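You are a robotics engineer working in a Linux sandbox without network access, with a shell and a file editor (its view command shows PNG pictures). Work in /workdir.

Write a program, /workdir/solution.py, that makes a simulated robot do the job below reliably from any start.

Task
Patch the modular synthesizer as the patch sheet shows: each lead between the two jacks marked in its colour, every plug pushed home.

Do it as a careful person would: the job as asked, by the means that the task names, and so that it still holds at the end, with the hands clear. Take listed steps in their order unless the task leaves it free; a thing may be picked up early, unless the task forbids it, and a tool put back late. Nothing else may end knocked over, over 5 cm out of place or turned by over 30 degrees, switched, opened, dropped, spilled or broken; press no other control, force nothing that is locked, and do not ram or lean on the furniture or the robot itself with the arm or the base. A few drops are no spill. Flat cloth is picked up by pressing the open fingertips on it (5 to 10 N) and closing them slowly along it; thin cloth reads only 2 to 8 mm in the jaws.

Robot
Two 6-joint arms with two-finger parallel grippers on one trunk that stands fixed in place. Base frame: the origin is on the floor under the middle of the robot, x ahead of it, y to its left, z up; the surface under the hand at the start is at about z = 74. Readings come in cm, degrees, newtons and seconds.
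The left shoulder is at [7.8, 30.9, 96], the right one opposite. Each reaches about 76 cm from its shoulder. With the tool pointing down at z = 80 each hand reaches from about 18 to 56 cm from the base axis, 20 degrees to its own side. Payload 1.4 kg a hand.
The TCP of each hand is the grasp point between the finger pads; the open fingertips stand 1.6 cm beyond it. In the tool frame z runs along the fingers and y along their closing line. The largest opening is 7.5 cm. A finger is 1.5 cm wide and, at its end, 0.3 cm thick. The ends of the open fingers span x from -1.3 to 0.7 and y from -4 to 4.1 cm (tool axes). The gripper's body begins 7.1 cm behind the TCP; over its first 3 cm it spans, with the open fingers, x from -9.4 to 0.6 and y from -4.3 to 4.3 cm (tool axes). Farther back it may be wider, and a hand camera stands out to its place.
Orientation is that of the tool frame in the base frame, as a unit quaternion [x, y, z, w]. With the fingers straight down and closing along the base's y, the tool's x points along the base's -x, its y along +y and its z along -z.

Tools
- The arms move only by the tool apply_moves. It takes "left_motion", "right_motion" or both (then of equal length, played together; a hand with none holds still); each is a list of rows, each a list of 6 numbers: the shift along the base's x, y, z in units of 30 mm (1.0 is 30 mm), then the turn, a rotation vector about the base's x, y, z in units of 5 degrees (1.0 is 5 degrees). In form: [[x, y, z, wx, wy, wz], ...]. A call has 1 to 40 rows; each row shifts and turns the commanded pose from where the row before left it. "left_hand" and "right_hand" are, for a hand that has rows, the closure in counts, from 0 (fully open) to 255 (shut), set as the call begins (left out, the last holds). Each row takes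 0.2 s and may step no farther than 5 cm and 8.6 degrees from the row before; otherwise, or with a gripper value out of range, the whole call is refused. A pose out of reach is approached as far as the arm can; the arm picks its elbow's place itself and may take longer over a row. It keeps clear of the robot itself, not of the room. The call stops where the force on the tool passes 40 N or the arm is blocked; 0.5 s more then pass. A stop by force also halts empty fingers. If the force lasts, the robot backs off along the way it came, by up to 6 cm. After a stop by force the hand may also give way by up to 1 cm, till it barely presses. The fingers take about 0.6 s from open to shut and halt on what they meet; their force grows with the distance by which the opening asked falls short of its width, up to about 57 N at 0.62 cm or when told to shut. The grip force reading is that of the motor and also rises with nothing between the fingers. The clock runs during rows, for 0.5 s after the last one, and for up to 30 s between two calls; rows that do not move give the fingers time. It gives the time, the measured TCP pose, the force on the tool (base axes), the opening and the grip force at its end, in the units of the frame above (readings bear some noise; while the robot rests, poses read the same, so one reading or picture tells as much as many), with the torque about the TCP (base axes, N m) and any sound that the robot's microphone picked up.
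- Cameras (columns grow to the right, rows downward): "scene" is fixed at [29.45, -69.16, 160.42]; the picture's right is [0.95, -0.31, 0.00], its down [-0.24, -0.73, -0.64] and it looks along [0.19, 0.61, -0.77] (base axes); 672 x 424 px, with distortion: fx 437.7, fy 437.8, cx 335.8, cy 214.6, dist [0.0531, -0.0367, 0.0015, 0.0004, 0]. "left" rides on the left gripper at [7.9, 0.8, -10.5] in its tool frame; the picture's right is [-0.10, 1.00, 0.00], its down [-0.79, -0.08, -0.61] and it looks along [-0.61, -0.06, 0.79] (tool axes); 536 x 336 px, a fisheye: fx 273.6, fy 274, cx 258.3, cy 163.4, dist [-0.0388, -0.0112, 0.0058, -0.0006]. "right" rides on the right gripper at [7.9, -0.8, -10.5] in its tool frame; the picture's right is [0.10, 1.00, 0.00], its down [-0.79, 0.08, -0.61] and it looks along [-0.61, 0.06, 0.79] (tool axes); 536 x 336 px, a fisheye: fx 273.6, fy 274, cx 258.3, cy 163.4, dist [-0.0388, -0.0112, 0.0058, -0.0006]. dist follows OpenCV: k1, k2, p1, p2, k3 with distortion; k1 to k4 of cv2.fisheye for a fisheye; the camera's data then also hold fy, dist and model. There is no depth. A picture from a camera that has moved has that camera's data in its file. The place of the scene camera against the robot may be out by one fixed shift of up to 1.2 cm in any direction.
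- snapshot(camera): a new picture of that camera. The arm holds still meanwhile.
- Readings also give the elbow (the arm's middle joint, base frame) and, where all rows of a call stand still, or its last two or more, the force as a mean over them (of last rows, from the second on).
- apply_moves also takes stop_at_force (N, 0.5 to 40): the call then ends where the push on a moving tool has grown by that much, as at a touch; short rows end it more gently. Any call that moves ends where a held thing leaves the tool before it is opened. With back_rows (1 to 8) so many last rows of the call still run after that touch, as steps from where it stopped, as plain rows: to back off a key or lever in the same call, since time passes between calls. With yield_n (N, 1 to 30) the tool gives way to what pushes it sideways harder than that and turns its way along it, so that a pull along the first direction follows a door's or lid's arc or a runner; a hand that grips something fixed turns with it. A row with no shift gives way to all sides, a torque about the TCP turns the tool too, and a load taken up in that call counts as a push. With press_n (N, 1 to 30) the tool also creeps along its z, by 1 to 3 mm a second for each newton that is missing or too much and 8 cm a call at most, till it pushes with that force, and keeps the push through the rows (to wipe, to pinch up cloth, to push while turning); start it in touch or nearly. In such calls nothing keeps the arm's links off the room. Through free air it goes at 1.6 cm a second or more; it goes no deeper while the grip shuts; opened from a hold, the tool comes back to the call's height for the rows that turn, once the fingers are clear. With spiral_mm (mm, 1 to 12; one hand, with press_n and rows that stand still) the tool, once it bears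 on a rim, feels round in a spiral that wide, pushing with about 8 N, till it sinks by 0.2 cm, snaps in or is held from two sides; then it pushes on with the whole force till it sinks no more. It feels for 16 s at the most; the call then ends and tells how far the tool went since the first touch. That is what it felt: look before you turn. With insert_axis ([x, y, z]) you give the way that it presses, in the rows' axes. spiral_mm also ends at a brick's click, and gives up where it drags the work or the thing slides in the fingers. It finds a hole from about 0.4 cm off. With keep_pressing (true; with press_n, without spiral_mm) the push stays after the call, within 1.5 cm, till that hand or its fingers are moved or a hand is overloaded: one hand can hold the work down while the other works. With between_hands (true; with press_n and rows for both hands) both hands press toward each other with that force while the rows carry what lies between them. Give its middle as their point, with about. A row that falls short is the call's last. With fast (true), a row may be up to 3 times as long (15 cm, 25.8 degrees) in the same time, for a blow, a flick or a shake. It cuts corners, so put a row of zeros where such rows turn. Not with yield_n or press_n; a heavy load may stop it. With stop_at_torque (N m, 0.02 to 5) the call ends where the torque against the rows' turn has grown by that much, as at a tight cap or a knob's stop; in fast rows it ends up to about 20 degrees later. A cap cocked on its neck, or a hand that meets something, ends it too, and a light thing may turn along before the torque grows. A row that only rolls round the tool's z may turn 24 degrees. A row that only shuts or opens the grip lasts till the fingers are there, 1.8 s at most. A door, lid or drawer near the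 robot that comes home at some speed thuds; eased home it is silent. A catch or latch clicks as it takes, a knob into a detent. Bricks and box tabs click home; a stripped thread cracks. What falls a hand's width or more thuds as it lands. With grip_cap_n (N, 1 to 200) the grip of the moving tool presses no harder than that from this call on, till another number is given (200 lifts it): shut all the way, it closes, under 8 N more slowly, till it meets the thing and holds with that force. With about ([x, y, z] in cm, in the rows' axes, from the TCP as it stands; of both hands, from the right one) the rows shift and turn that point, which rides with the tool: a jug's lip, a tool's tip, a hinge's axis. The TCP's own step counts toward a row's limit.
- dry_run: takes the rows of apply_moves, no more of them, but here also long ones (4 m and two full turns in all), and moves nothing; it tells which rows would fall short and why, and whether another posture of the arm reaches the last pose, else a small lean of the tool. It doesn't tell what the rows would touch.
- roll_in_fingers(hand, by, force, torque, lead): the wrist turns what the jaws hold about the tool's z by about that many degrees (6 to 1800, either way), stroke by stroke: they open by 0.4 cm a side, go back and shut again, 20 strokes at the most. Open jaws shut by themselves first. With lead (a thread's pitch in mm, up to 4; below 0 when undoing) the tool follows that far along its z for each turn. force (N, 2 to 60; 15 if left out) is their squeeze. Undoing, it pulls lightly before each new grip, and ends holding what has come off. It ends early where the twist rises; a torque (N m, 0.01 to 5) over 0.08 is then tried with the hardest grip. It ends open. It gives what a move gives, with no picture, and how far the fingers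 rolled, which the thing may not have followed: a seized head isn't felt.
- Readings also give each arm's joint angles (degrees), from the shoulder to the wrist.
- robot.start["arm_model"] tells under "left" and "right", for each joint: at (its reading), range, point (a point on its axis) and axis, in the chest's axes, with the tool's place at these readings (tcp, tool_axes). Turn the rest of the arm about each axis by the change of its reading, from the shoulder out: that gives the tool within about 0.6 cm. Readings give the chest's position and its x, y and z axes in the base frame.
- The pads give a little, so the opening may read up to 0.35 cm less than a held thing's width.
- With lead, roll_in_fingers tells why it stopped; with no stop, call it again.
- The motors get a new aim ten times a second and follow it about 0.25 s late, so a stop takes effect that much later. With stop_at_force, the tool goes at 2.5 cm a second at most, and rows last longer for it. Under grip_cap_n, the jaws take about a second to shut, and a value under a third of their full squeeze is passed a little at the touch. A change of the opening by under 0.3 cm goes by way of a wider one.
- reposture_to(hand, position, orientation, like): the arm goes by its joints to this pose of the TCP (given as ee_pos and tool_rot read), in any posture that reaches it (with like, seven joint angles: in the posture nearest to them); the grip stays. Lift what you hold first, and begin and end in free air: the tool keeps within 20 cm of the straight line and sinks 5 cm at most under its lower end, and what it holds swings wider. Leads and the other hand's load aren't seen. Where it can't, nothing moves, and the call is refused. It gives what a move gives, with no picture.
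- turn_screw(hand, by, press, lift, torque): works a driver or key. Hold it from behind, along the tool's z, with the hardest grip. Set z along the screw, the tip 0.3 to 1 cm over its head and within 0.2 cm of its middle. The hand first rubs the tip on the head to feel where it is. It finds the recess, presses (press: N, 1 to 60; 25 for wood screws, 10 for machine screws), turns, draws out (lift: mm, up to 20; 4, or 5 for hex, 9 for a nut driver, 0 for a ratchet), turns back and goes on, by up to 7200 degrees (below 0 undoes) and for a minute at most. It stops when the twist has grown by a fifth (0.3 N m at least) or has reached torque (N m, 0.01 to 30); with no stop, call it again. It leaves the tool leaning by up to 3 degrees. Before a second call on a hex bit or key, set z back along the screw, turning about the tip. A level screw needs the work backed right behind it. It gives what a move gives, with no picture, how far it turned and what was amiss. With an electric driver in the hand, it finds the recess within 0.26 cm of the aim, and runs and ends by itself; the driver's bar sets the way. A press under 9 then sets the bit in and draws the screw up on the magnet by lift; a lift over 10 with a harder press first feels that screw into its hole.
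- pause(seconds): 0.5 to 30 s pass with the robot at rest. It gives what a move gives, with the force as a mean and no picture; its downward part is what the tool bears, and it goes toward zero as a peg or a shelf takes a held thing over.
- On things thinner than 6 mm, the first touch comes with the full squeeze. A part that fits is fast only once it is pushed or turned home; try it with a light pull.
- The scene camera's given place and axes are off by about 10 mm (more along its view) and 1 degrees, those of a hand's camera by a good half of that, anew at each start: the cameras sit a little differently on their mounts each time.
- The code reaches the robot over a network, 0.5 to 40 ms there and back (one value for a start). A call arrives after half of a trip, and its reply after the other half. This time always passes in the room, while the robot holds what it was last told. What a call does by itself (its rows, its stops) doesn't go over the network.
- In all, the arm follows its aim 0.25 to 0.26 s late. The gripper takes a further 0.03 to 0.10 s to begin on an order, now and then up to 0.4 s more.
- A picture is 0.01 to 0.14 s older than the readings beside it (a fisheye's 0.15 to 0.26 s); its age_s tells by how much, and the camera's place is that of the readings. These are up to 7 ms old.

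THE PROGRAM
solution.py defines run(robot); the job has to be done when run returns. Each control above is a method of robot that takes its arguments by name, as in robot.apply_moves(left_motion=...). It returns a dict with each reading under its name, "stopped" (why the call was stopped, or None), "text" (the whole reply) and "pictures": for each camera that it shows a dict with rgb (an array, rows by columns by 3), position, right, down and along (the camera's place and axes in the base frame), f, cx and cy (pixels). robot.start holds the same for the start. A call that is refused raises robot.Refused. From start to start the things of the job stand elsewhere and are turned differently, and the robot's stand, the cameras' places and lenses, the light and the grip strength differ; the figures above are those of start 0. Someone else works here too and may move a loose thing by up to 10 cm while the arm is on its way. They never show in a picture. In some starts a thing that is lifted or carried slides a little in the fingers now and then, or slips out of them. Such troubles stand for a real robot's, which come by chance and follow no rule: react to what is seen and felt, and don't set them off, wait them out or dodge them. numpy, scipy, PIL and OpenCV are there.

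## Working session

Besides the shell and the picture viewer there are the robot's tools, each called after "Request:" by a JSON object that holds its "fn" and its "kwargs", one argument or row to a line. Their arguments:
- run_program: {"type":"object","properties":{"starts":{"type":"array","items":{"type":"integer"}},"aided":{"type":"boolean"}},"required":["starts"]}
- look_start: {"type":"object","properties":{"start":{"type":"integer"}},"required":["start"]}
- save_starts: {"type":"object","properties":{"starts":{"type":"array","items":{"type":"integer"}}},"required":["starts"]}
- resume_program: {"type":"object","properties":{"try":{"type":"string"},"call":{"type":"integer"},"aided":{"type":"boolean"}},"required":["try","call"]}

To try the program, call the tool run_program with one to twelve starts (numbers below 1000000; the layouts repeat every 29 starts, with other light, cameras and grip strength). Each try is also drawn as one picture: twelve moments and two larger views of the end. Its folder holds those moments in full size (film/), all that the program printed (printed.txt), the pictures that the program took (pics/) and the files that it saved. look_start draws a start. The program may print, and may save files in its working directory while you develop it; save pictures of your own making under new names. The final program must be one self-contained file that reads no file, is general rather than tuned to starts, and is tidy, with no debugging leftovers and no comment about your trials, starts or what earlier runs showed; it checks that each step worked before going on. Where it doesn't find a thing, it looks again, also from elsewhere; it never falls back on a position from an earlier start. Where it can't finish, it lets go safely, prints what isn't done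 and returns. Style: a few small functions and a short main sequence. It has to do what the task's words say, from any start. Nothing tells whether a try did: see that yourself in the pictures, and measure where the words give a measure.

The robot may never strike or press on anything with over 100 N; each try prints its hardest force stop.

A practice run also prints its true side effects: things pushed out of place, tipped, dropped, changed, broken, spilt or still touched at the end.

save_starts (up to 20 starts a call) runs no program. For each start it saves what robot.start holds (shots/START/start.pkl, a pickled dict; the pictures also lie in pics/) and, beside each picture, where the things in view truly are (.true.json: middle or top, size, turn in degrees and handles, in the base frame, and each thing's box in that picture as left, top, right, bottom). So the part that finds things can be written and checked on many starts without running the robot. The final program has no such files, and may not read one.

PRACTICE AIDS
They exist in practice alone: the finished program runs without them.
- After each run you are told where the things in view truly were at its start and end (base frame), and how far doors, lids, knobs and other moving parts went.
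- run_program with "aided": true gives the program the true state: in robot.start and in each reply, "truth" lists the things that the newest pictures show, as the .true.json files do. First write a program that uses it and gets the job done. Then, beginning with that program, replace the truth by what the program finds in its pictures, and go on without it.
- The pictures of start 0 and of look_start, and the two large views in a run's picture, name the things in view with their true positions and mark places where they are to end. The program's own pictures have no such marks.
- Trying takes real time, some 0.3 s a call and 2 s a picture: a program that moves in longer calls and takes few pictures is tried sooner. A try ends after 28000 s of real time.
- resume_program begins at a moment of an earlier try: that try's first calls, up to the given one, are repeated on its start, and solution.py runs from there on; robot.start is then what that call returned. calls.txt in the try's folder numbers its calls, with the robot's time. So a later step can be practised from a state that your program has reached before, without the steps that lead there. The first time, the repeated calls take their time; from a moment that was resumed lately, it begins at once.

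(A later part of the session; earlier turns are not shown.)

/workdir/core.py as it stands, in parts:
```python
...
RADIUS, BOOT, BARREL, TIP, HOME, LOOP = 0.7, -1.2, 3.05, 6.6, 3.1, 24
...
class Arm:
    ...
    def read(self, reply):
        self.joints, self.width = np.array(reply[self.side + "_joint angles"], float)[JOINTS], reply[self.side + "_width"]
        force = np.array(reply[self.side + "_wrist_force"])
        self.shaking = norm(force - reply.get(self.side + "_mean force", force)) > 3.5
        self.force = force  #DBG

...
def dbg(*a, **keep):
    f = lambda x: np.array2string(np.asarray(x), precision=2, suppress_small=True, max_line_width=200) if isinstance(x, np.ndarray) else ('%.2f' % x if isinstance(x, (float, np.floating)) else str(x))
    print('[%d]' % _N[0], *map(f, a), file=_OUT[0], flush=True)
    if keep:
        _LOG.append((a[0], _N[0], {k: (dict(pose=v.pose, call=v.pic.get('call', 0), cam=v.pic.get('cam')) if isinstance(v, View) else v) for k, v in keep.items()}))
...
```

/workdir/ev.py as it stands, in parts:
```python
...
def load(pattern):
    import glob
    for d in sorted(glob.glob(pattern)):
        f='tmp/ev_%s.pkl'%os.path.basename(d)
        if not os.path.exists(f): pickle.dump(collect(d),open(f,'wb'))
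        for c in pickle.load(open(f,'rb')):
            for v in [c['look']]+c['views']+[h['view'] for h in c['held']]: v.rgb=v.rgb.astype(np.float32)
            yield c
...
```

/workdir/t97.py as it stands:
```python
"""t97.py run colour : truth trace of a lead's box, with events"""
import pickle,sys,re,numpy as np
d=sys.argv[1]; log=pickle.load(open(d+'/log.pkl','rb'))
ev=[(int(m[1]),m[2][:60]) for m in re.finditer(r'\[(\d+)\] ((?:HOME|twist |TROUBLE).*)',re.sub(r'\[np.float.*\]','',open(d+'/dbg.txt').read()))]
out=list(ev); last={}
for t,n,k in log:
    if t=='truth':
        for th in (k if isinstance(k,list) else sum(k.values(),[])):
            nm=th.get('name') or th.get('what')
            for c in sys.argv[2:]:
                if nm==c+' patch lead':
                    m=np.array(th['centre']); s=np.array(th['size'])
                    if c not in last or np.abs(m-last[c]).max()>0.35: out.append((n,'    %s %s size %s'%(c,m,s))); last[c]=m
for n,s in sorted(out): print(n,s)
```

```bash
cd /workdir && python3 - <<'E'
import pickle
log=pickle.load(open('runs/040_start308/log.pkl','rb'))
k=[l for l in log if l[0]=='truth'][-1][2]
for t in k[:6]: print(t)
E
sed -i "s/s=np.array(th\['size'\])/s={a:b for a,b in th.items() if a not in ('name','centre','box','camera')}/" t97.py; python3 t97.py runs/040_start308 yellow | tail -28 | cut -c1-170; python3 t97.py runs/040_start325 purple | tail -28| cut -c1-170; cat rod.py | head -60
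```

```text
{'name': 'red patch lead', 'centre': [27.4, 26.7, 88.2], 'corners': [[18.5, 24.7, 87.8], [37.1, 24.7, 86.4], [36.8, 30.5, 86.4], [18.3, 27.0, 86.9]], 'top_z': 89.3}
{'name': 'red plug', 'centre': [39.2, 24.8, 83.4], 'size': [1.4, 1.4, 7.8], 'yaw': -30.0, 'tilt': 35, 'foot_top_z': [79.6, 87.1]}
{'name': 'red plug', 'centre': [39.0, 30.6, 83.4], 'size': [1.4, 1.4, 7.8], 'yaw': -87.0, 'tilt': 35, 'foot_top_z': [79.8, 87.0]}
{'name': 'blue patch lead', 'centre': [29.7, 17.0, 87.9], 'corners': [[22.2, 15.8, 87.4], [37.7, 7.4, 86.4], [36.9, 27.6, 86.5], [22.3, 17.9, 87.4]], 'top_z': 88.7}
{'name': 'blue plug', 'centre': [39.9, 7.4, 83.4], 'size': [1.4, 1.4, 7.8], 'yaw': -95.0, 'tilt': 35, 'foot_top_z': [79.7, 87.0]}
{'name': 'blue plug', 'centre': [39.0, 27.7, 83.4], 'size': [1.4, 1.4, 7.8], 'yaw': -123.0, 'tilt': 36, 'foot_top_z': [79.7, 87.2]}
1     yellow [31.5 40.6 75.2] size {'corners': [[22.0, 39.3, 75.1], [42.4, 38.5, 75.6], [42.4, 42.7, 75.6], [21.9, 42.0, 75.1]], 'top_z': 75.6}
23     yellow [25.8 29.4 81.2] size {'corners': [[29.4, 21.6, 90.0], [38.3, 39.0, 75.6], [38.3, 39.0, 75.6], [18.8, 27.8, 79.0]], 'top_z': 91.8}
25     yellow [26.2 29.4 79.1] size {'corners': [[31.2, 21.4, 86.1], [38.3, 38.9, 75.6], [38.3, 38.9, 75.6], [18.5, 28.1, 76.6]], 'top_z': 87.8}
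40     yellow [26.5 29.6 78.7] size {'corners': [[32.5, 21.6, 84.6], [38.2, 39.0, 75.6], [19.9, 30.9, 74.3], [18.6, 28.3, 76.5]], 'top_z': 86.5}
45 HOME yellow 2
56     yellow [22.6 19.9 88.3] size {'corners': [[28.9, 13.3, 90.6], [33.4, 21.7, 83.7], [15.0, 24.0, 86.2], [14.7, 21.7, 87.4]], 'top_z': 92.8}
59     yellow [23.1 18.8 86.7] size {'corners': [[31.4, 12.8, 86.0], [33.4, 21.7, 83.7], [14.4, 21.9, 86.0], [14.2, 19.9, 86.6]], 'top_z': 88.2}
64     yellow [23.3 18.5 86.3] size {'corners': [[14.3, 18.9, 86.5], [31.9, 12.9, 84.9], [33.4, 21.7, 83.7], [14.3, 21.0, 86.0]], 'top_z': 87.3}
73     yellow [23.8 18.1 86.4] size {'corners': [[32.8, 12.9, 84.6], [33.4, 21.7, 83.7], [15.0, 20.3, 85.9], [14.7, 17.7, 86.0]], 'top_z': 87.4}
74     yellow [24.  17.7 86.3] size {'corners': [[14.9, 16.8, 85.9], [33.3, 13.0, 84.2], [33.4, 21.7, 83.7], [15.1, 19.4, 85.9]], 'top_z': 87.2}
77     yellow [24.2 17.3 86.1] size {'corners': [[15.2, 15.9, 85.9], [33.7, 13.0, 83.7], [33.4, 21.7, 83.7], [15.3, 18.6, 85.9]], 'top_z': 86.9}
77 HOME yellow 4
80 twist left  121.39
89     yellow [24.3 16.9 86.4] size {'corners': [[15.3, 16.2, 87.6], [33.7, 12.9, 83.7], [33.4, 21.6, 83.7], [15.1, 18.0, 86.5]], 'top_z': 87.8}
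121 HOME purple 6
156 HOME purple 5
160 twist left  120.49
207 HOME blue 13
243 HOME blue 9
276 HOME red 8
305 HOME red 10
337 HOME orange 15
376 HOME orange 14
406 HOME green 11
440 HOME green 12
75 HOME yellow 4
78 twist left  156.02
108     purple [23.2  1.4 81.2] size {'corners': [[34.0, -12.4, 75.7], [34.0, -12.4, 75.7], [25.4, 12.6, 89.6], [17.2, 3.3, 79.6]], 'top_z': 91.4}
111     purple [23.6  1.6 79.8] size {'corners': [[33.9, -12.2, 75.7], [33.9, -12.2, 75.7], [27.3, 12.8, 86.6], [17.0, 3.5, 77.9]], 'top_z': 88.4}
116     purple [23.6  1.2 79.6] size {'corners': [[34.4, -12.2, 75.7], [34.4, -12.2, 75.7], [27.5, 12.8, 86.1], [16.9, 2.7, 78.0]], 'top_z': 87.9}
127     purple [24.   1.1 79.2] size {'corners': [[34.4, -12.3, 75.6], [34.4, -12.3, 75.6], [28.7, 12.7, 84.6], [16.9, 2.5, 77.9]], 'top_z': 86.5}
131 HOME purple 6
145     purple [18.8 15.2 88.5] size {'corners': [[10.8, 11.7, 86.7], [29.5, 12.7, 83.7], [25.2, 22.0, 90.9], [10.7, 13.6, 87.8]], 'top_z': 93.1}
148     purple [19.2 15.4 86.5] size {'corners': [[10.7, 12.0, 86.0], [29.5, 12.7, 83.7], [27.4, 21.5, 85.9], [10.6, 14.5, 86.6]], 'top_z': 88.0}
152     purple [19.5 16.  86.2] size {'corners': [[10.6, 13.5, 86.0], [29.5, 12.7, 83.7], [28.3, 21.6, 84.9], [10.8, 16.0, 86.5]], 'top_z': 87.2}
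161     purple [19.9 16.1 86.3] size {'corners': [[10.9, 14.1, 85.8], [29.5, 12.7, 83.7], [28.9, 21.5, 84.7], [11.1, 16.7, 86.1]], 'top_z': 87.3}
167     purple [20.1 16.5 86.3] size {'corners': [[11.0, 15.1, 85.8], [29.5, 12.7, 83.7], [29.5, 21.4, 84.6], [11.4, 17.7, 86.1]], 'top_z': 87.3}
170     purple [20.4 16.9 86.1] size {'corners': [[29.5, 12.7, 83.7], [29.9, 21.4, 84.0], [11.6, 18.6, 86.0], [11.2, 16.0, 85.8]], 'top_z': 86.9}
174 HOME purple 5
177 twist left  160.79
180     purple [20.5 17.3 86.1] size {'corners': [[29.5, 12.7, 83.7], [30.1, 21.4, 83.8], [11.8, 18.9, 86.7], [11.3, 16.4, 86.1]], 'top_z': 86.8}
192     purple [20.7 17.6 86.6] size {'corners': [[29.5, 12.7, 83.7], [30.2, 21.4, 83.8], [12.2, 18.6, 88.6], [11.7, 16.6, 87.0]], 'top_z': 88.6}
227 HOME blue 13
260 HOME blue 9
291 HOME red 8
325 HOME red 10
328 twist left  79.46
370 HOME orange 15
404 HOME orange 14
407 twist left  90.18
450 HOME green 11
491 HOME green 12
494 twist left  87.97
"""elastic rod with a hairpin rest shape, clamped in two jacks (x toward the robot is negative)"""
import numpy as np
from scipy.spatial.transform import Rotation as Ro
from scipy.optimize import minimize
N=30; L=45.6; h=L/N
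s=np.arange(N+1)*h
seg=np.clip(((np.arange(N)+.5)*h-19.5)/6.6,0,1)*np.pi
rest=np.zeros((N+1,3)); rest[:,2]=np.diff(np.r_[0,seg,np.pi])
def base(y,roll):
    t=np.array([-np.sin(np.radians(35)),0,np.cos(np.radians(35))]); b=np.array([0,-1.,0]); n=np.cross(t,b)
    R=np.c_[t,b,n]@Ro.from_rotvec([np.radians(roll),0,0]).as_matrix(); return R,np.array([0,y,80])+4.5*t
RR=Ro.from_rotvec(rest).as_matrix()
def shape(q,R0,p0):
    J=RR@Ro.from_rotvec(q).as_matrix(); R=[R0]; 
    for j in J: R.append(R[-1]@j)
    R=np.array(R[1:]); P=p0+np.r_[np.zeros((1,3)),np.cumsum(R[:N,:,0]*h,0)]
    return R,P
def energy(q,A,B,w,G,plate):
    q=q.reshape(-1,3); R,P=shape(q,*A); k=np.array([G,1,1])/h*np.r_[2,np.ones(N-1),2][:,None]
    E=.5*(k*q*q).sum()+w*h*P[:,2].sum(); F=np.zeros_like(P); F[:,2]=w*h
    d=P[-1]-B[1]; E+=.5*.3*d@d; F[-1]+=.3*d
    r=Ro.from_matrix(R[-1]@(B[0]@np.diag([-1,-1,1])).T).as_rotvec(); E+=.5*5*r@r; M=5*r
    # self contact
    u=np.linspace(0,N,4*N+1); W=np.maximum(0,1-np.abs(u[:,None]-np.arange(N+1))); Q=W@P
    D=Q[:,None]-Q; n=np.linalg.norm(D,axis=2)+1e-9; pen=np.maximum(.6-n,0)*(np.abs(u[:,None]-u)>2)
    E+=.25*.5*(pen**2).sum(); F+=W.T@(-.5*(pen/n)[...,None]*D).sum(1)
    Fc=np.cumsum(F[::-1],0)[::-1]; Mc=np.cumsum(np.cross(P,F)[::-1],0)[::-1]
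    T=Mc-np.cross(P,Fc)+M; Tl=np.einsum('nij,ni->nj',R,T)
    g=k*q+Tl+.5*np.cross(q,Tl)+np.cross(q,np.cross(q,Tl))/6
    return E,g.ravel()
def solve(q,y1,y2,r1,r2,w,G=.7):
    A,B=base(y1,r1),base(y2,r2)
    o=minimize(energy,q.ravel(),args=(A,B,w,G,None),jac=True,method='L-BFGS-B',options=dict(maxiter=3000,ftol=1e-13,gtol=1e-7,maxcor=40)); q=o.x.reshape(-1,3)
    return q,shape(q,*A)[1]
def path(q,a,b,w,n=6):
    for t in np.linspace(0,1,n+1)[1:]: q,P=solve(q,*(np.array(a)*(1-t)+np.array(b)*t),w)
    return q,P
def info(P):
    far=P[P[:,0]<-16]; return 'reach %.1f top %.1f lowest-far %.1f apex %s corners %s'%(-P[:,0].min(),P[:,2].max(),far[:,2].min() if len(far) else 0,P[N//2].round(1),P[[13,17],2].round(1))
def crossed(w,half=4.35,sign=1):
    q=np.zeros((N+1,3)); q,P=solve(q,2.1,-2.1,0,0,w)
    q,P=path(q,(2.1,-2.1,0,0),(2.1,-2.1,sign*180,sign*180),w,8)
    return path(q,(2.1,-2.1,sign*180,sign*180),(half,-half,sign*180,sign*180),w,2)
if __name__=='__main__':
    for w in (.0004,.0006,.0008,.001):
        q=np.zeros((N+1,3)); q,P=path(q,(2.1,-2.1,0,0),(4.35,-4.35,0,0),w,2); print(w,'open',info(P))
        q,P=crossed(w); print(w,'cross',info(P))
```

```bash
cd /workdir && cat > t98.py <<'E'
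"""overhanging loops: far corners before twist, after twist, at end"""
import pickle,sys,re,glob,numpy as np
for d in sorted(sum((glob.glob(g) for g in sys.argv[1:]),[])):
    L=open(d+'/dbg.txt').read()
    if '] twist ' not in L: continue
    log=pickle.load(open(d+'/log.pkl','rb')); tr=[(n,k) for t,n,k in log if t=='truth']
    if not tr: continue
    def at(c,n,after):
        for m,k in ([x for x in tr if x[0]>=n] if after else [x for x in tr if x[0]<=n][::-1]):
            for t in k:
                if t['name']==c+' patch lead':
                    P=sorted(t['corners'])[:2]; return 'x%.1f z%.1f/%.1f'%(P[0][0],*sorted(p[2] for p in P))
        return '-'
    homes=[(int(m[1]),m[2]) for m in re.finditer(r'\[(\d+)\] HOME (\w+)',L)]
    tw={}
    for m in re.finditer(r'\[(\d+)\] twist \w+ \[.*\] ([\d.]+)',L):
        n=int(m[1]); c=[c for k,c in homes if k<=n][-1]; tw[c]=(n,float(m[2]))
    for c in sys.argv[0] and ('yellow','purple','blue','red','orange','green'):
        hs=[k for k,cc in homes if cc==c]
        if len(hs)<2: continue
        n,a=tw.get(c,(hs[-1],0)); end=at(c,1e9,False)
        if end!='-' and float(end.split()[0][1:])<17.5: print(d[5:],'%-6s'%c,'%3.0f'%a,'|',at(c,n,False),'|',at(c,n+8+a/10,True),'|',end)
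E
python3 t98.py 'runs/029*' 'runs/03[0-3]*' 'runs/040*' | sort -k2,2 -k3,3n
```

```text
032_start205 blue    57 | x16.5 z90.0/90.0 | x17.1 z91.5/91.5 | x16.6 z89.2/89.3
033_start234 blue    58 | x16.6 z90.8/90.8 | x17.4 z92.4/92.4 | x16.8 z90.2/90.4
040_start321 blue    58 | x17.3 z91.7/91.9 | x17.6 z91.8/92.1 | x17.4 z91.5/91.8
029_start89 blue    59 | x16.5 z89.4/89.5 | x16.7 z90.4/90.5 | x16.5 z89.3/89.4
033_start235 green   77 | x16.2 z89.5/90.0 | x16.1 z90.5/91.9 | x16.1 z90.5/91.9
033_start238 green   87 | x15.3 z89.1/89.9 | x15.2 z90.0/91.6 | x15.2 z90.0/91.6
029_start93 green   88 | x15.4 z90.4/90.5 | x15.5 z90.6/92.0 | x15.5 z90.6/92.0
040_start325 green   88 | x15.4 z89.7/90.0 | x15.3 z90.3/91.9 | x15.3 z90.3/91.9
032_start205 green  110 | x12.8 z89.2/89.7 | x13.8 z90.3/92.5 | x13.8 z90.3/92.5
029_start89 green  111 | x12.7 z89.8/89.8 | x12.6 z90.7/92.2 | x12.6 z90.7/92.2
033_start234 green  111 | x12.9 z89.3/89.9 | x13.8 z89.7/91.5 | x13.8 z89.7/91.5
040_start321 green  111 | x12.4 z87.7/88.7 | x12.8 z92.0/93.5 | x12.8 z92.0/93.5
029_start93 orange  90 | x14.4 z87.0/87.9 | x14.4 z88.7/90.3 | x14.4 z88.7/90.3
033_start238 orange  90 | x14.5 z85.9/86.8 | x14.5 z87.5/89.1 | x14.5 z87.4/89.0
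040_start325 orange  90 | x14.4 z86.4/87.1 | x14.5 z87.9/89.4 | x14.5 z87.9/89.3
029_start89 orange 118 | x12.1 z86.7/87.6 | x12.1 z89.1/90.6 | x11.9 z89.5/90.5
032_start205 orange 119 | x11.9 z86.5/87.4 | x11.9 z89.1/90.4 | x11.9 z88.7/90.1
033_start234 orange 119 | x11.9 z86.6/87.4 | x11.9 z89.1/90.1 | x11.9 z89.0/90.0
040_start321 orange 120 | x11.9 z87.0/87.9 | x12.2 z89.4/90.9 | x11.9 z89.5/90.5
030_start23 purple 107 | x16.6 z85.8/86.5 | x16.9 z88.8/90.3 | x16.7 z88.1/89.2
032_start24 purple 113 | x15.8 z85.8/86.1 | x15.9 z87.2/88.5 | x15.9 z87.0/88.2
040_start343 purple 113 | x15.9 z86.6/87.3 | x16.3 z89.3/90.7 | x16.2 z88.1/89.7
029_start22 purple 116 | x15.6 z86.0/86.4 | x16.2 z89.7/91.0 | x16.1 z88.5/89.9
040_start308 purple 120 | x15.6 z87.0/87.8 | x16.3 z89.6/91.3 | x16.0 z88.2/89.9
029_start18 purple 121 | x15.6 z85.8/86.3 | x16.1 z89.2/90.5 | x15.9 z87.7/89.1
033_start235 purple 138 | x13.7 z85.9/86.6 | x14.4 z88.7/90.1 | x14.3 z88.3/89.8
029_start93 purple 161 | x11.4 z85.9/86.4 | x11.9 z89.6/91.0 | x11.8 z89.1/90.6
033_start238 purple 161 | x11.4 z85.9/86.4 | x12.0 z89.4/91.1 | x11.8 z88.7/90.5
040_start325 purple 161 | x11.3 z85.8/85.9 | x11.7 z87.0/88.6 | x11.5 z86.6/88.0
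029_start89 purple 187 | x9.0 z85.9/86.4 | x10.1 z91.8/92.4 | x9.8 z91.1/92.1
032_start205 purple 187 | x8.9 z85.9/86.3 | x10.1 z91.4/92.4 | x9.6 z89.8/91.3
033_start234 purple 188 | x8.6 z86.0/86.5 | x9.9 z90.8/91.9 | x9.7 z90.1/91.2
040_start321 purple 188 | x8.7 z86.2/86.8 | x9.8 z91.0/91.0 | x9.4 z89.5/90.0
033_start238 red     78 | x16.3 z87.6/88.5 | x16.2 z88.8/90.2 | x16.3 z88.3/89.7
040_start325 red     79 | x16.3 z87.8/88.7 | x16.3 z88.5/90.0 | x16.3 z88.0/89.5
029_start93 red     80 | x16.4 z88.6/89.6 | x16.3 z89.1/90.6 | x16.4 z88.6/90.1
033_start235 red     87 | x15.4 z87.1/88.1 | x15.3 z87.5/89.0 | x15.3 z87.1/88.5
032_start205 red     96 | x13.4 z87.4/88.3 | x13.4 z88.3/89.9 | x13.3 z87.9/89.4
040_start321 red     96 | x13.5 z88.8/89.6 | x13.5 z90.3/91.8 | x13.6 z90.1/91.6
033_start234 red     97 | x13.4 z88.5/89.2 | x13.4 z89.7/91.1 | x13.5 z89.1/90.6
029_start89 red     98 | x13.4 z88.1/89.0 | x13.4 z89.7/91.3 | x13.3 z89.5/90.7
030_start23 yellow  97 | x17.5 z85.4/85.4 | x17.5 z86.5/87.4 | x17.4 z86.5/87.4
030_start24 yellow 111 | x16.0 z85.8/86.3 | x16.0 z88.1/89.2 | x15.9 z87.2/88.5
031_start24 yellow 111 | x16.0 z85.8/86.3 | x16.0 z88.1/89.2 | x16.0 z88.1/89.2
032_start24 yellow 111 | x16.0 z85.8/86.4 | x16.0 z88.5/89.7 | x15.9 z87.4/88.5
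040_start343 yellow 111 | x16.0 z85.8/86.7 | x16.1 z88.4/89.7 | x15.9 z87.4/88.6
029_start22 yellow 121 | x15.0 z85.9/86.5 | x15.2 z88.4/89.5 | x15.0 z87.2/88.6
040_start308 yellow 121 | x15.2 z85.9/85.9 | x15.2 z86.6/87.7 | x15.1 z86.3/87.4
029_start18 yellow 122 | x15.1 z85.9/86.5 | x15.3 z88.1/89.3 | x15.3 z88.2/89.4
033_start235 yellow 149 | x12.7 z85.9/86.4 | x13.3 z90.0/91.3 | x13.2 z89.3/90.6
033_start238 yellow 155 | x12.2 z85.9/86.2 | x12.7 z89.4/90.7 | x12.5 z88.5/89.8
029_start93 yellow 156 | x12.2 z85.9/86.4 | x13.1 z90.9/92.2 | x12.8 z89.7/91.1
040_start325 yellow 156 | x12.2 z85.8/86.1 | x12.7 z89.6/90.9 | x12.6 z89.1/90.4
032_start205 yellow 177 | x9.4 z85.9/85.9 | x10.1 z89.2/90.8 | x9.8 z88.0/89.7
029_start89 yellow 178 | x9.5 z85.9/86.4 | x10.3 z90.0/91.4 | x10.0 z88.6/90.1
033_start234 yellow 178 | x9.5 z85.9/85.9 | x10.1 z89.4/90.8 | x9.9 z88.5/90.1
040_start321 yellow 178 | x9.5 z85.9/86.4 | x10.5 z90.9/91.5 | x10.2 z89.7/90.8
```

```bash
cd /workdir && wc -l src/*.py && ls runs | tail -20
```

```text
  147 src/1_geometry.py
  212 src/2_vision.py
  135 src/3_plugs.py
  167 src/4_arm.py
  149 src/5_bench.py
  211 src/6_fetch.py
  317 src/7_job.py
   54 src/dbg.py
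 1392 total
034_start311
035_start301
035_start307
035_start308
035_start315
037_start301
038_start301
039_start301
040_start301
040_start307
040_start308
040_start315
040_start317
040_start321
040_start325
040_start326
040_start329
040_start331
040_start339
040_start343
```

```bash
cd /workdir && cat src/7_job.py
```

```text
# ---------------------------------------------------------------- plugging in

def fit_held(view, colour, arm, grasp):
    """Fit the held plug, given the grasp that it was last thought to have.

    It is seen almost end-on, so many guesses are tried. One that is held high or far forward is likely to point down.
    """
    def merit(fit):
        seen = inv(fit.pose) @ arm.pose
        likely = PICK_PITCH + 0.7 + 20 * np.clip(0.95 - seen[2, 3], 0, 0.7) + 1.5 * max(seen[0, 3] - 1, 0)
        tilt = np.degrees(np.arcsin(seen[0, 2])) - likely
        return fit.closeness - 0.03 * abs(max(tilt, -7)) - 0.06 * min((seen - grasp)[0, 3] ** 2, 1)

    guesses = [arm.pose @ inv(CARRY_GRASP) @ shift((CARRY_GRASP - grasp)[0, 3] + along, 0, 0) @ turn(0, tilt, 0)
               for along, tilt in product((-1.8, -0.9, 0, 0.9), (-26, -21, -16, -11, -7, -3, 0, 3, 6, 10, 14))]
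    return max((fit_plug(view, colour, guess, spread(1, 0.08, 0.3, 0.5, 0.7, 1), 0.6, arm, pale=True) for guess in guesses), key=merit)


def watch_plug(bench, arm, colour, jack, roll, held=None):
    """See how the plug sits in the hand and where the jack's mouth is. What is hidden is taken to be as it last was."""
    if not arm.holds_plug():
        raise Trouble(f"the {colour} plug has slipped out")
    view = bench.look(arm)
    plug, _, share, _ = fit_held(view, colour, arm, CARRY_GRASP if held is None else inv(held))
    grasp = inv(plug) @ arm.pose  #DBG
    dbg("held", share, view.located, arm.width, grasp[:3, 3], np.degrees(np.arcsin(grasp[0, [2, 1]])), "tip", apply(inv(socket(view.panel, jack, roll)) @ plug, (TIP, 0, 0)), v=view, tool=arm.pose, plug=plug, colour=colour, width=arm.width)  #DBG
    if held is None and (share < 0.5 or not view.located):
        raise Trouble(f"the {colour} plug and its jack are not in sight")
    return inv(arm.pose) @ plug if held is None or share > 0.6 else held, socket(view.panel, jack, roll)


def tip_in(mouth, arm, held):
    """Where the held plug's tip is in a jack: its depth, and how far off the axis it is either way."""
    return apply(inv(mouth) @ arm.pose @ held, (TIP, 0, 0))


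def has_entered(tip, rim):
    """Whether a tip is in its jack, given how deep the rim seems to be."""
    return norm(tip[1:]) < 0.8 and tip[0] > max(rim + 0.5, 0.4) + 0.2 * ramp(norm(tip[1:]), 0.2, 0.4)


def feel_for_hole(arm, mouth, held):
    """Lean the tip on the jack's rim and stir it, steering it toward the middle, until it sinks."""
    tip, lean = tip_in(mouth, arm, held), np.array([5.0, 0, 0])
    goal, sunk = arm.solve(shift(*mouth[:3, :3] @ ((tip[0] + 0.8, 0, 0) - tip)) @ arm.pose), tip[0] + 0.6
    for force in (2.5, 3.2, 4):
        lean += (0.5, *np.clip(-4 * tip[1:], -1.5, 1.5))
        stir = [lean + (0, force * np.cos(angle), force * np.sin(angle)) for angle in np.arange(8) * np.pi / 4] + [lean]
        arm.aim_at(*(goal + arm.bias + arm.spring(goal, mouth[:3, 3], mouth[:3, :3] @ push) for push in stir), pace=4)
        tip = tip_in(mouth, arm, held)
        dbg("stir", force, tip)  #DBG
        if tip[0] > sunk:
            return


def stands_in_jack(arm, mouth, held):
    """Whether the held plug's tip stays where it is when the hand pushes it to either side."""
    joints, ends = arm.joints, []
    for push in ((1, 4, 0), (1, -4, 0), (4, 0, 0)):
        arm.aim_at(joints + arm.bias + arm.spring(joints, mouth[:3, 3], mouth[:3, :3] @ push), pace=3)
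        ends.append(tip_in(mouth, arm, held))
    dbg("wiggle", arm.side, ends[0][1] - ends[1][1], *ends)  #DBG
    return arm.snapped or ends[0][1] - ends[1][1] < 0.9


def poise(bench, arm, mouth, held, depth):
    """The tool that holds a plug so far from its jack, leaning it no more than the knobs and the arm's reach demand."""
    for lean in range(0, 15, 2):
        tool, deeper = (seated(mouth, depth + further, lean) @ inv(held) for further in (0, 2))
        if bench.clearance(deeper, LOOSE, False) > 0.6 and arm.reaches(tool, deeper, margin=3):
            dbg("try" if depth > -2 else "poise", lean)  #DBG
            return tool
    raise Trouble("the hand cannot bring a plug to its jack")


def overhang(bench, jacks):
    """By how much the loop between two jacks reaches over the robot's plate."""
    span = JACKS[jacks[0]] - JACKS[jacks[1]]
    return PLATE_EDGE + LOOP - norm(span) ** 2 / 80 - apply(bench.panel, JACKS[jacks].mean(0))[0]


def carry(bench, colour, arm, jack, roll):
    """Lift the held plug straight off the ground and take it to its jack.

    It goes in front of the knobs, so low as to drag its lead little, unless its loop has to be lifted over the plate's edge.
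    """
    if not arm.holds_plug():
        raise Trouble("a plug sits badly in the hand")
    tool, lifted = poise(bench, arm, socket(bench.panel, jack, roll), inv(CARRY_GRASP), -5), shift(0, 0, 6) @ arm.pose
    height, back, short = 98 if JACKS[jack, 1] else 92.5, np.clip(apply(inv(bench.level), lifted[:3, 3])[0] - 1, 0, 12), 2
    if any(overhang(bench, [first, jack]) > 0 for first in bench.jacks_with(colour)):
        height, back, short = 103, 0, -2
    start, end = shift(-back, 0, 0) @ at_height(lifted, height - 2) @ turn(0, 10, 0), shift(-short, 0, 0) @ at_height(tool, height)
    arm.move(*straight(arm.pose, lifted, 3), start, *straight(start, end, 3), tool, pace=2.5)


def insert(bench, colour, arm, jack, roll):
    """Carry the plug over and guide its tip into the jack as far as it goes lightly. Gives the jack's mouth and the depth.

    A miss tells how deep the rim seems to be. The aim is then varied, most in the way that the plug may tilt in the fingers.
    """
    carry(bench, colour, arm, jack, roll)
    held, mouth = watch_plug(bench, arm, colour, jack, roll)
    rim = 0.12 + 0.6 * max(-inv(held)[0, 3], 0)
    for aside in (shift(0, y, z) for y, z in ((0, 0), (0, 0.3), (0, -0.3), (0, 0), (0, 0.65), (0.3, 0.15), (-0.3, 0.15))):
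        arm.move(poise(bench, arm, mouth @ aside, held, min(rim, 0) - 0.55), pace=1.5)
        held, mouth = watch_plug(bench, arm, colour, jack, roll, held)
        arm.trim(apply(held, (TIP, 0, 0)), mouth @ aside)
        with suppress(Stopped):
            arm.move(shift(*(1.8 - tip_in(mouth, arm, held)[0]) * mouth[:3, 0]) @ arm.pose, touch=0.8)
        held, mouth = watch_plug(bench, arm, colour, jack, roll, held)
        if not arm.snapped and not has_entered(tip_in(mouth @ aside, arm, held), rim):
            rim = min(rim, tip_in(mouth, arm, held)[0])
            with suppress(Stopped):
                feel_for_hole(arm, mouth @ aside, held)
            held, mouth = watch_plug(bench, arm, colour, jack, roll, held)
        tip = tip_in(mouth @ aside, arm, held)
        if arm.snapped or has_entered(tip, rim):
            if not arm.snapped and not stands_in_jack(arm, mouth, held):
                raise Trouble(f"the {colour} plug has not gone into its jack")
            return mouth, HOME if arm.snapped else np.clip(tip[0], 1.1, 2)
        arm.move(shift(*(-3 - tip[0]) * mouth[:3, 0]) @ arm.pose, touch=1.5)
        if arm.stopped:
            arm.renew_aim()
    raise Trouble(f"the {colour} plug does not find its jack")


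def push(arm, colour, mouth, depth):
    """Take a plug that stands in its jack more from behind, so that the hand clears the knobs, and push it."""
    arm.move(seated(mouth, depth) @ PUSH_GRASP, pace=1.5)
    dbg("regrip", difference(arm.pose @ inv(PUSH_GRASP), seated(mouth, depth)))  #DBG
    arm.grip(0)
    if not arm.holds_plug():
        raise Trouble(f"the {colour} plug did not stay in its jack")
    start, inward = arm.pose, mouth[:3, 0]
    for force in (12, 16, 20, 24, 27):
        gone, home = (arm.pose - start)[:3, 3] @ inward, arm.snapped
        arm.press(shift(*(gone + 0.6) * inward) @ start, mouth[:3, 3], force * inward)
        dbg("push", force, arm.snapped, difference(arm.pose @ inv(PUSH_GRASP), seated(mouth, depth)), arm.force, arm.width)  #DBG
        if home or arm.snapped and force >= 20:
            return


def release(arm):
    arm.aim_at(arm.joints, pace=3)
    arm.grip(LOOSE)


def reach_for(bench, arm, jack, roll):
    """Bring the open fingers just in front of a plug that stands in a jack. Gives the jack's mouth as seen from there."""
    plug = seated(socket(bench.panel, jack, roll), 2)
    bench.take(arm).move(plug @ shift(-12, 0, 4) @ PUSH_GRASP, plug @ shift(-2, 0, 2.5) @ PUSH_GRASP, pace=2.5, opening=LOOSE)
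    view = bench.look(arm)
    dbg("reach_for", view.located, v=view)  #DBG
    return socket(view.panel, jack, roll)


def withdraw(arm):
    """Draw the open fingers off a plug in the panel, and upward off its lead."""
    plug = arm.pose @ inv(PUSH_GRASP)
    arm.move(plug @ shift(-2, 0, 2) @ PUSH_GRASP, plug @ shift(-13, 0, 4) @ PUSH_GRASP, pace=2.5)
    if arm.stopped:
        arm.renew_aim()


def push_home(arm, colour, mouth, depth):
    """Push a plug, with a fresh grip each time, until it is heard to snap in."""
    for depth in (depth, 1.9, 1.9, 1.9):
        push(arm, colour, mouth, depth)
        release(arm)
        if arm.snapped:
            return
    raise Trouble(f"the {colour} plug does not snap home")


def raise_loop(bench, first, last):
    """If a lead's loop would hang onto the robot's plate, twist its last plug in the jack so that the loop stands up."""
    span, over = JACKS[first] - JACKS[last], overhang(bench, [first, last])
    if over < 0:
        return
    crowded = any(norm(JACKS[jack] - JACKS[last] - 2.9 * np.sign(span)) < 1 for jack in bench.plugged)
    rolls = np.sign(span[0]) * (np.arange(-20, 21, 10) if crowded else np.arange(-10, 51, 10))
    plugs = {roll: seated(socket(bench.panel, last, roll), HOME) for roll in rolls}
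    options = [(arm, [roll for roll, plug in plugs.items() if arm.reaches(plug @ PUSH_GRASP, plug @ shift(-3, 0, 2.5) @ PUSH_GRASP)])
               for arm in (bench.busy, *bench.arms)]
    arm, rolls = max(options, key=lambda option: len(option[1]))
    if len(rolls) < 3:
        raise Trouble("a loop cannot be raised off the robot's plate")
    twist = (55 if JACKS[last, 1] else 95) + 10 * over
    mouth = reach_for(bench, arm, last, rolls[0])
    stroke = [seated(mouth, HOME) @ turn(roll - rolls[0], 0, 0) @ PUSH_GRASP for roll in rolls]
    dbg("twist", arm.side, rolls, twist)  #DBG
    way_back = stroke[:1]
    while twist > 15:
        poses = stroke[:round(twist / 10) + 1]
        arm.move(*way_back, pace=1.5)
        arm.grip(0)
        if not arm.holds_plug():
            raise Trouble("the fingers missed a plug that was to be twisted")
        arm.move(*poses[1:], touch=1.5)
        dbg("  twisted", arm.width, difference(arm.pose, poses[-1]), arm.force)  #DBG
        arm.press(poses[-1], mouth[:3, 3], 16 * mouth[:3, 0])
        release(arm)
        twist, way_back = twist - 10 * (len(poses) - 1), poses[::-1]
    withdraw(arm)


# ---------------------------------------------------------------- the job

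def recover(bench):
    """After a step has failed, lay back any plug that is in the hand, and draw the hand away."""
    arm = bench.busy
    if arm.holds_plug(by_barrel=False) and arm.picked_at is not None:
        with suppress(Trouble, arm.robot.Refused):
            back_off(arm)
            lay_down(arm, shift(0, 0, 0.3) @ arm.picked_at)
    arm.picked_at, opening = None, max(LOOSE, arm.width + 0.6)
    for _ in range(3):
        with suppress(Trouble, arm.robot.Refused):
            arm.grip(opening)
            back_off(arm)
            return


def plug_in(bench, colour, routes):
    """Get one end of a lead home: a loose plug while a jack is free, else one that stands in its jack."""
    free = [route for route in routes if route[1] not in bench.plugged]
    route = fetch(bench, colour, free) if free else min(routes, key=lambda route: abs(route[2]))
    if route is None:
        return
    arm, jack, _ = route
    arm.snapped = False
    mouth, depth = insert(bench, colour, *route) if free else (reach_for(bench, *route), 1.9)
    bench.plugged[jack], bench.tried, arm.picked_at = colour, [], None
    try:
        release(arm)
        push_home(arm, colour, mouth, depth)
    finally:
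        if arm.snapped:
            bench.home.append(jack)
            dbg("HOME", colour, jack)  #DBG
    withdraw(arm)


def patch_lead(bench, colour, jacks):
    """Plug in both ends of a lead. Whenever a step fails, begin again from what is seen."""
    routes = [(arm, jack, roll_at(bench, arm, jack)) for arm in bench.arms for jack in jacks]
    bench.tried, bench.failed = [], None
    for _ in range(9):
        try:
            if bench.failed:
                check_plugs(bench)
            open_routes = [(arm, jack, roll) for arm, jack, roll in routes if roll is not None and jack not in bench.home]
            if not open_routes:
                if all(jack in bench.home for jack in jacks):
                    raise_loop(bench, *sorted(jacks, key=bench.home.index))
                return
            plug_in(bench, colour, open_routes)
            bench.failed = None
        except Lost as trouble:
            print(trouble)
            dbg("TROUBLE", trouble)  #DBG
            return
        except (Trouble, bench.busy.robot.Refused) as trouble:
            print(trouble)
            dbg("TROUBLE", trouble)  #DBG
            bench.failed, bench.troubles = bench.busy, bench.troubles + 1
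            if bench.troubles > 20:
                raise Hopeless("too many steps have failed") from trouble
            recover(bench)


def check_plugs(bench):
    """Look over the panel, and forget any plug that is no longer in its jack."""
    views = [view for view in (bench.look_at(7, aside) for aside in (7, -7)) if view]
    if not any(view.located for view in views):
        survey(bench, bench.busy)
        return
    for view in views: dbg("final", v=view)  #DBG
    for jack, colour in list(bench.plugged.items()):
        scores = [centre_plug(view, view.tint(colour, slack=4), seated(socket(view.panel, jack, 0), HOME), 0.3)[1] for view in views]
        dbg("  seen", colour, jack, np.array(scores))  #DBG
        if max(scores) < 0.2:
            dbg("CHECK", colour, jack, "gone")  #DBG
            del bench.plugged[jack]
            bench.home = [other for other in bench.home if other != jack]


def unfinished(bench, patch):
    """The leads that are not home at both ends. Those for the lower row come first, and then those that lie nearest."""
    inner = {colour: abs(bench.aside(places[0])) for colour, places in bench.places.items()}
    return sorted((colour for colour, jacks in patch.items() if set(jacks) - set(bench.home)),
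                  key=lambda colour: (JACKS[patch[colour], 1].min(), inner.get(colour, 99)))


def run(robot):
    bench, patch = Bench(robot), {}
    try:
        survey(bench, bench.left)
        patch = read_patch(bench)
        survey(bench, bench.right)
        find_leads(bench)
        for _ in range(3):
            for colour in unfinished(bench, patch):
                patch_lead(bench, colour, patch[colour])
            check_plugs(bench)
            if not unfinished(bench, patch):
                break
    except (Hopeless, Trouble, robot.Refused) as trouble:
        print(trouble)
        recover(bench)
    with suppress(Trouble, robot.Refused):
        bench.park(bench.busy)
    left_over = unfinished(bench, patch) if patch else ["all"]
    print(f"Not patched: {', '.join(left_over)}" if left_over else "Every lead is patched and home.")
```

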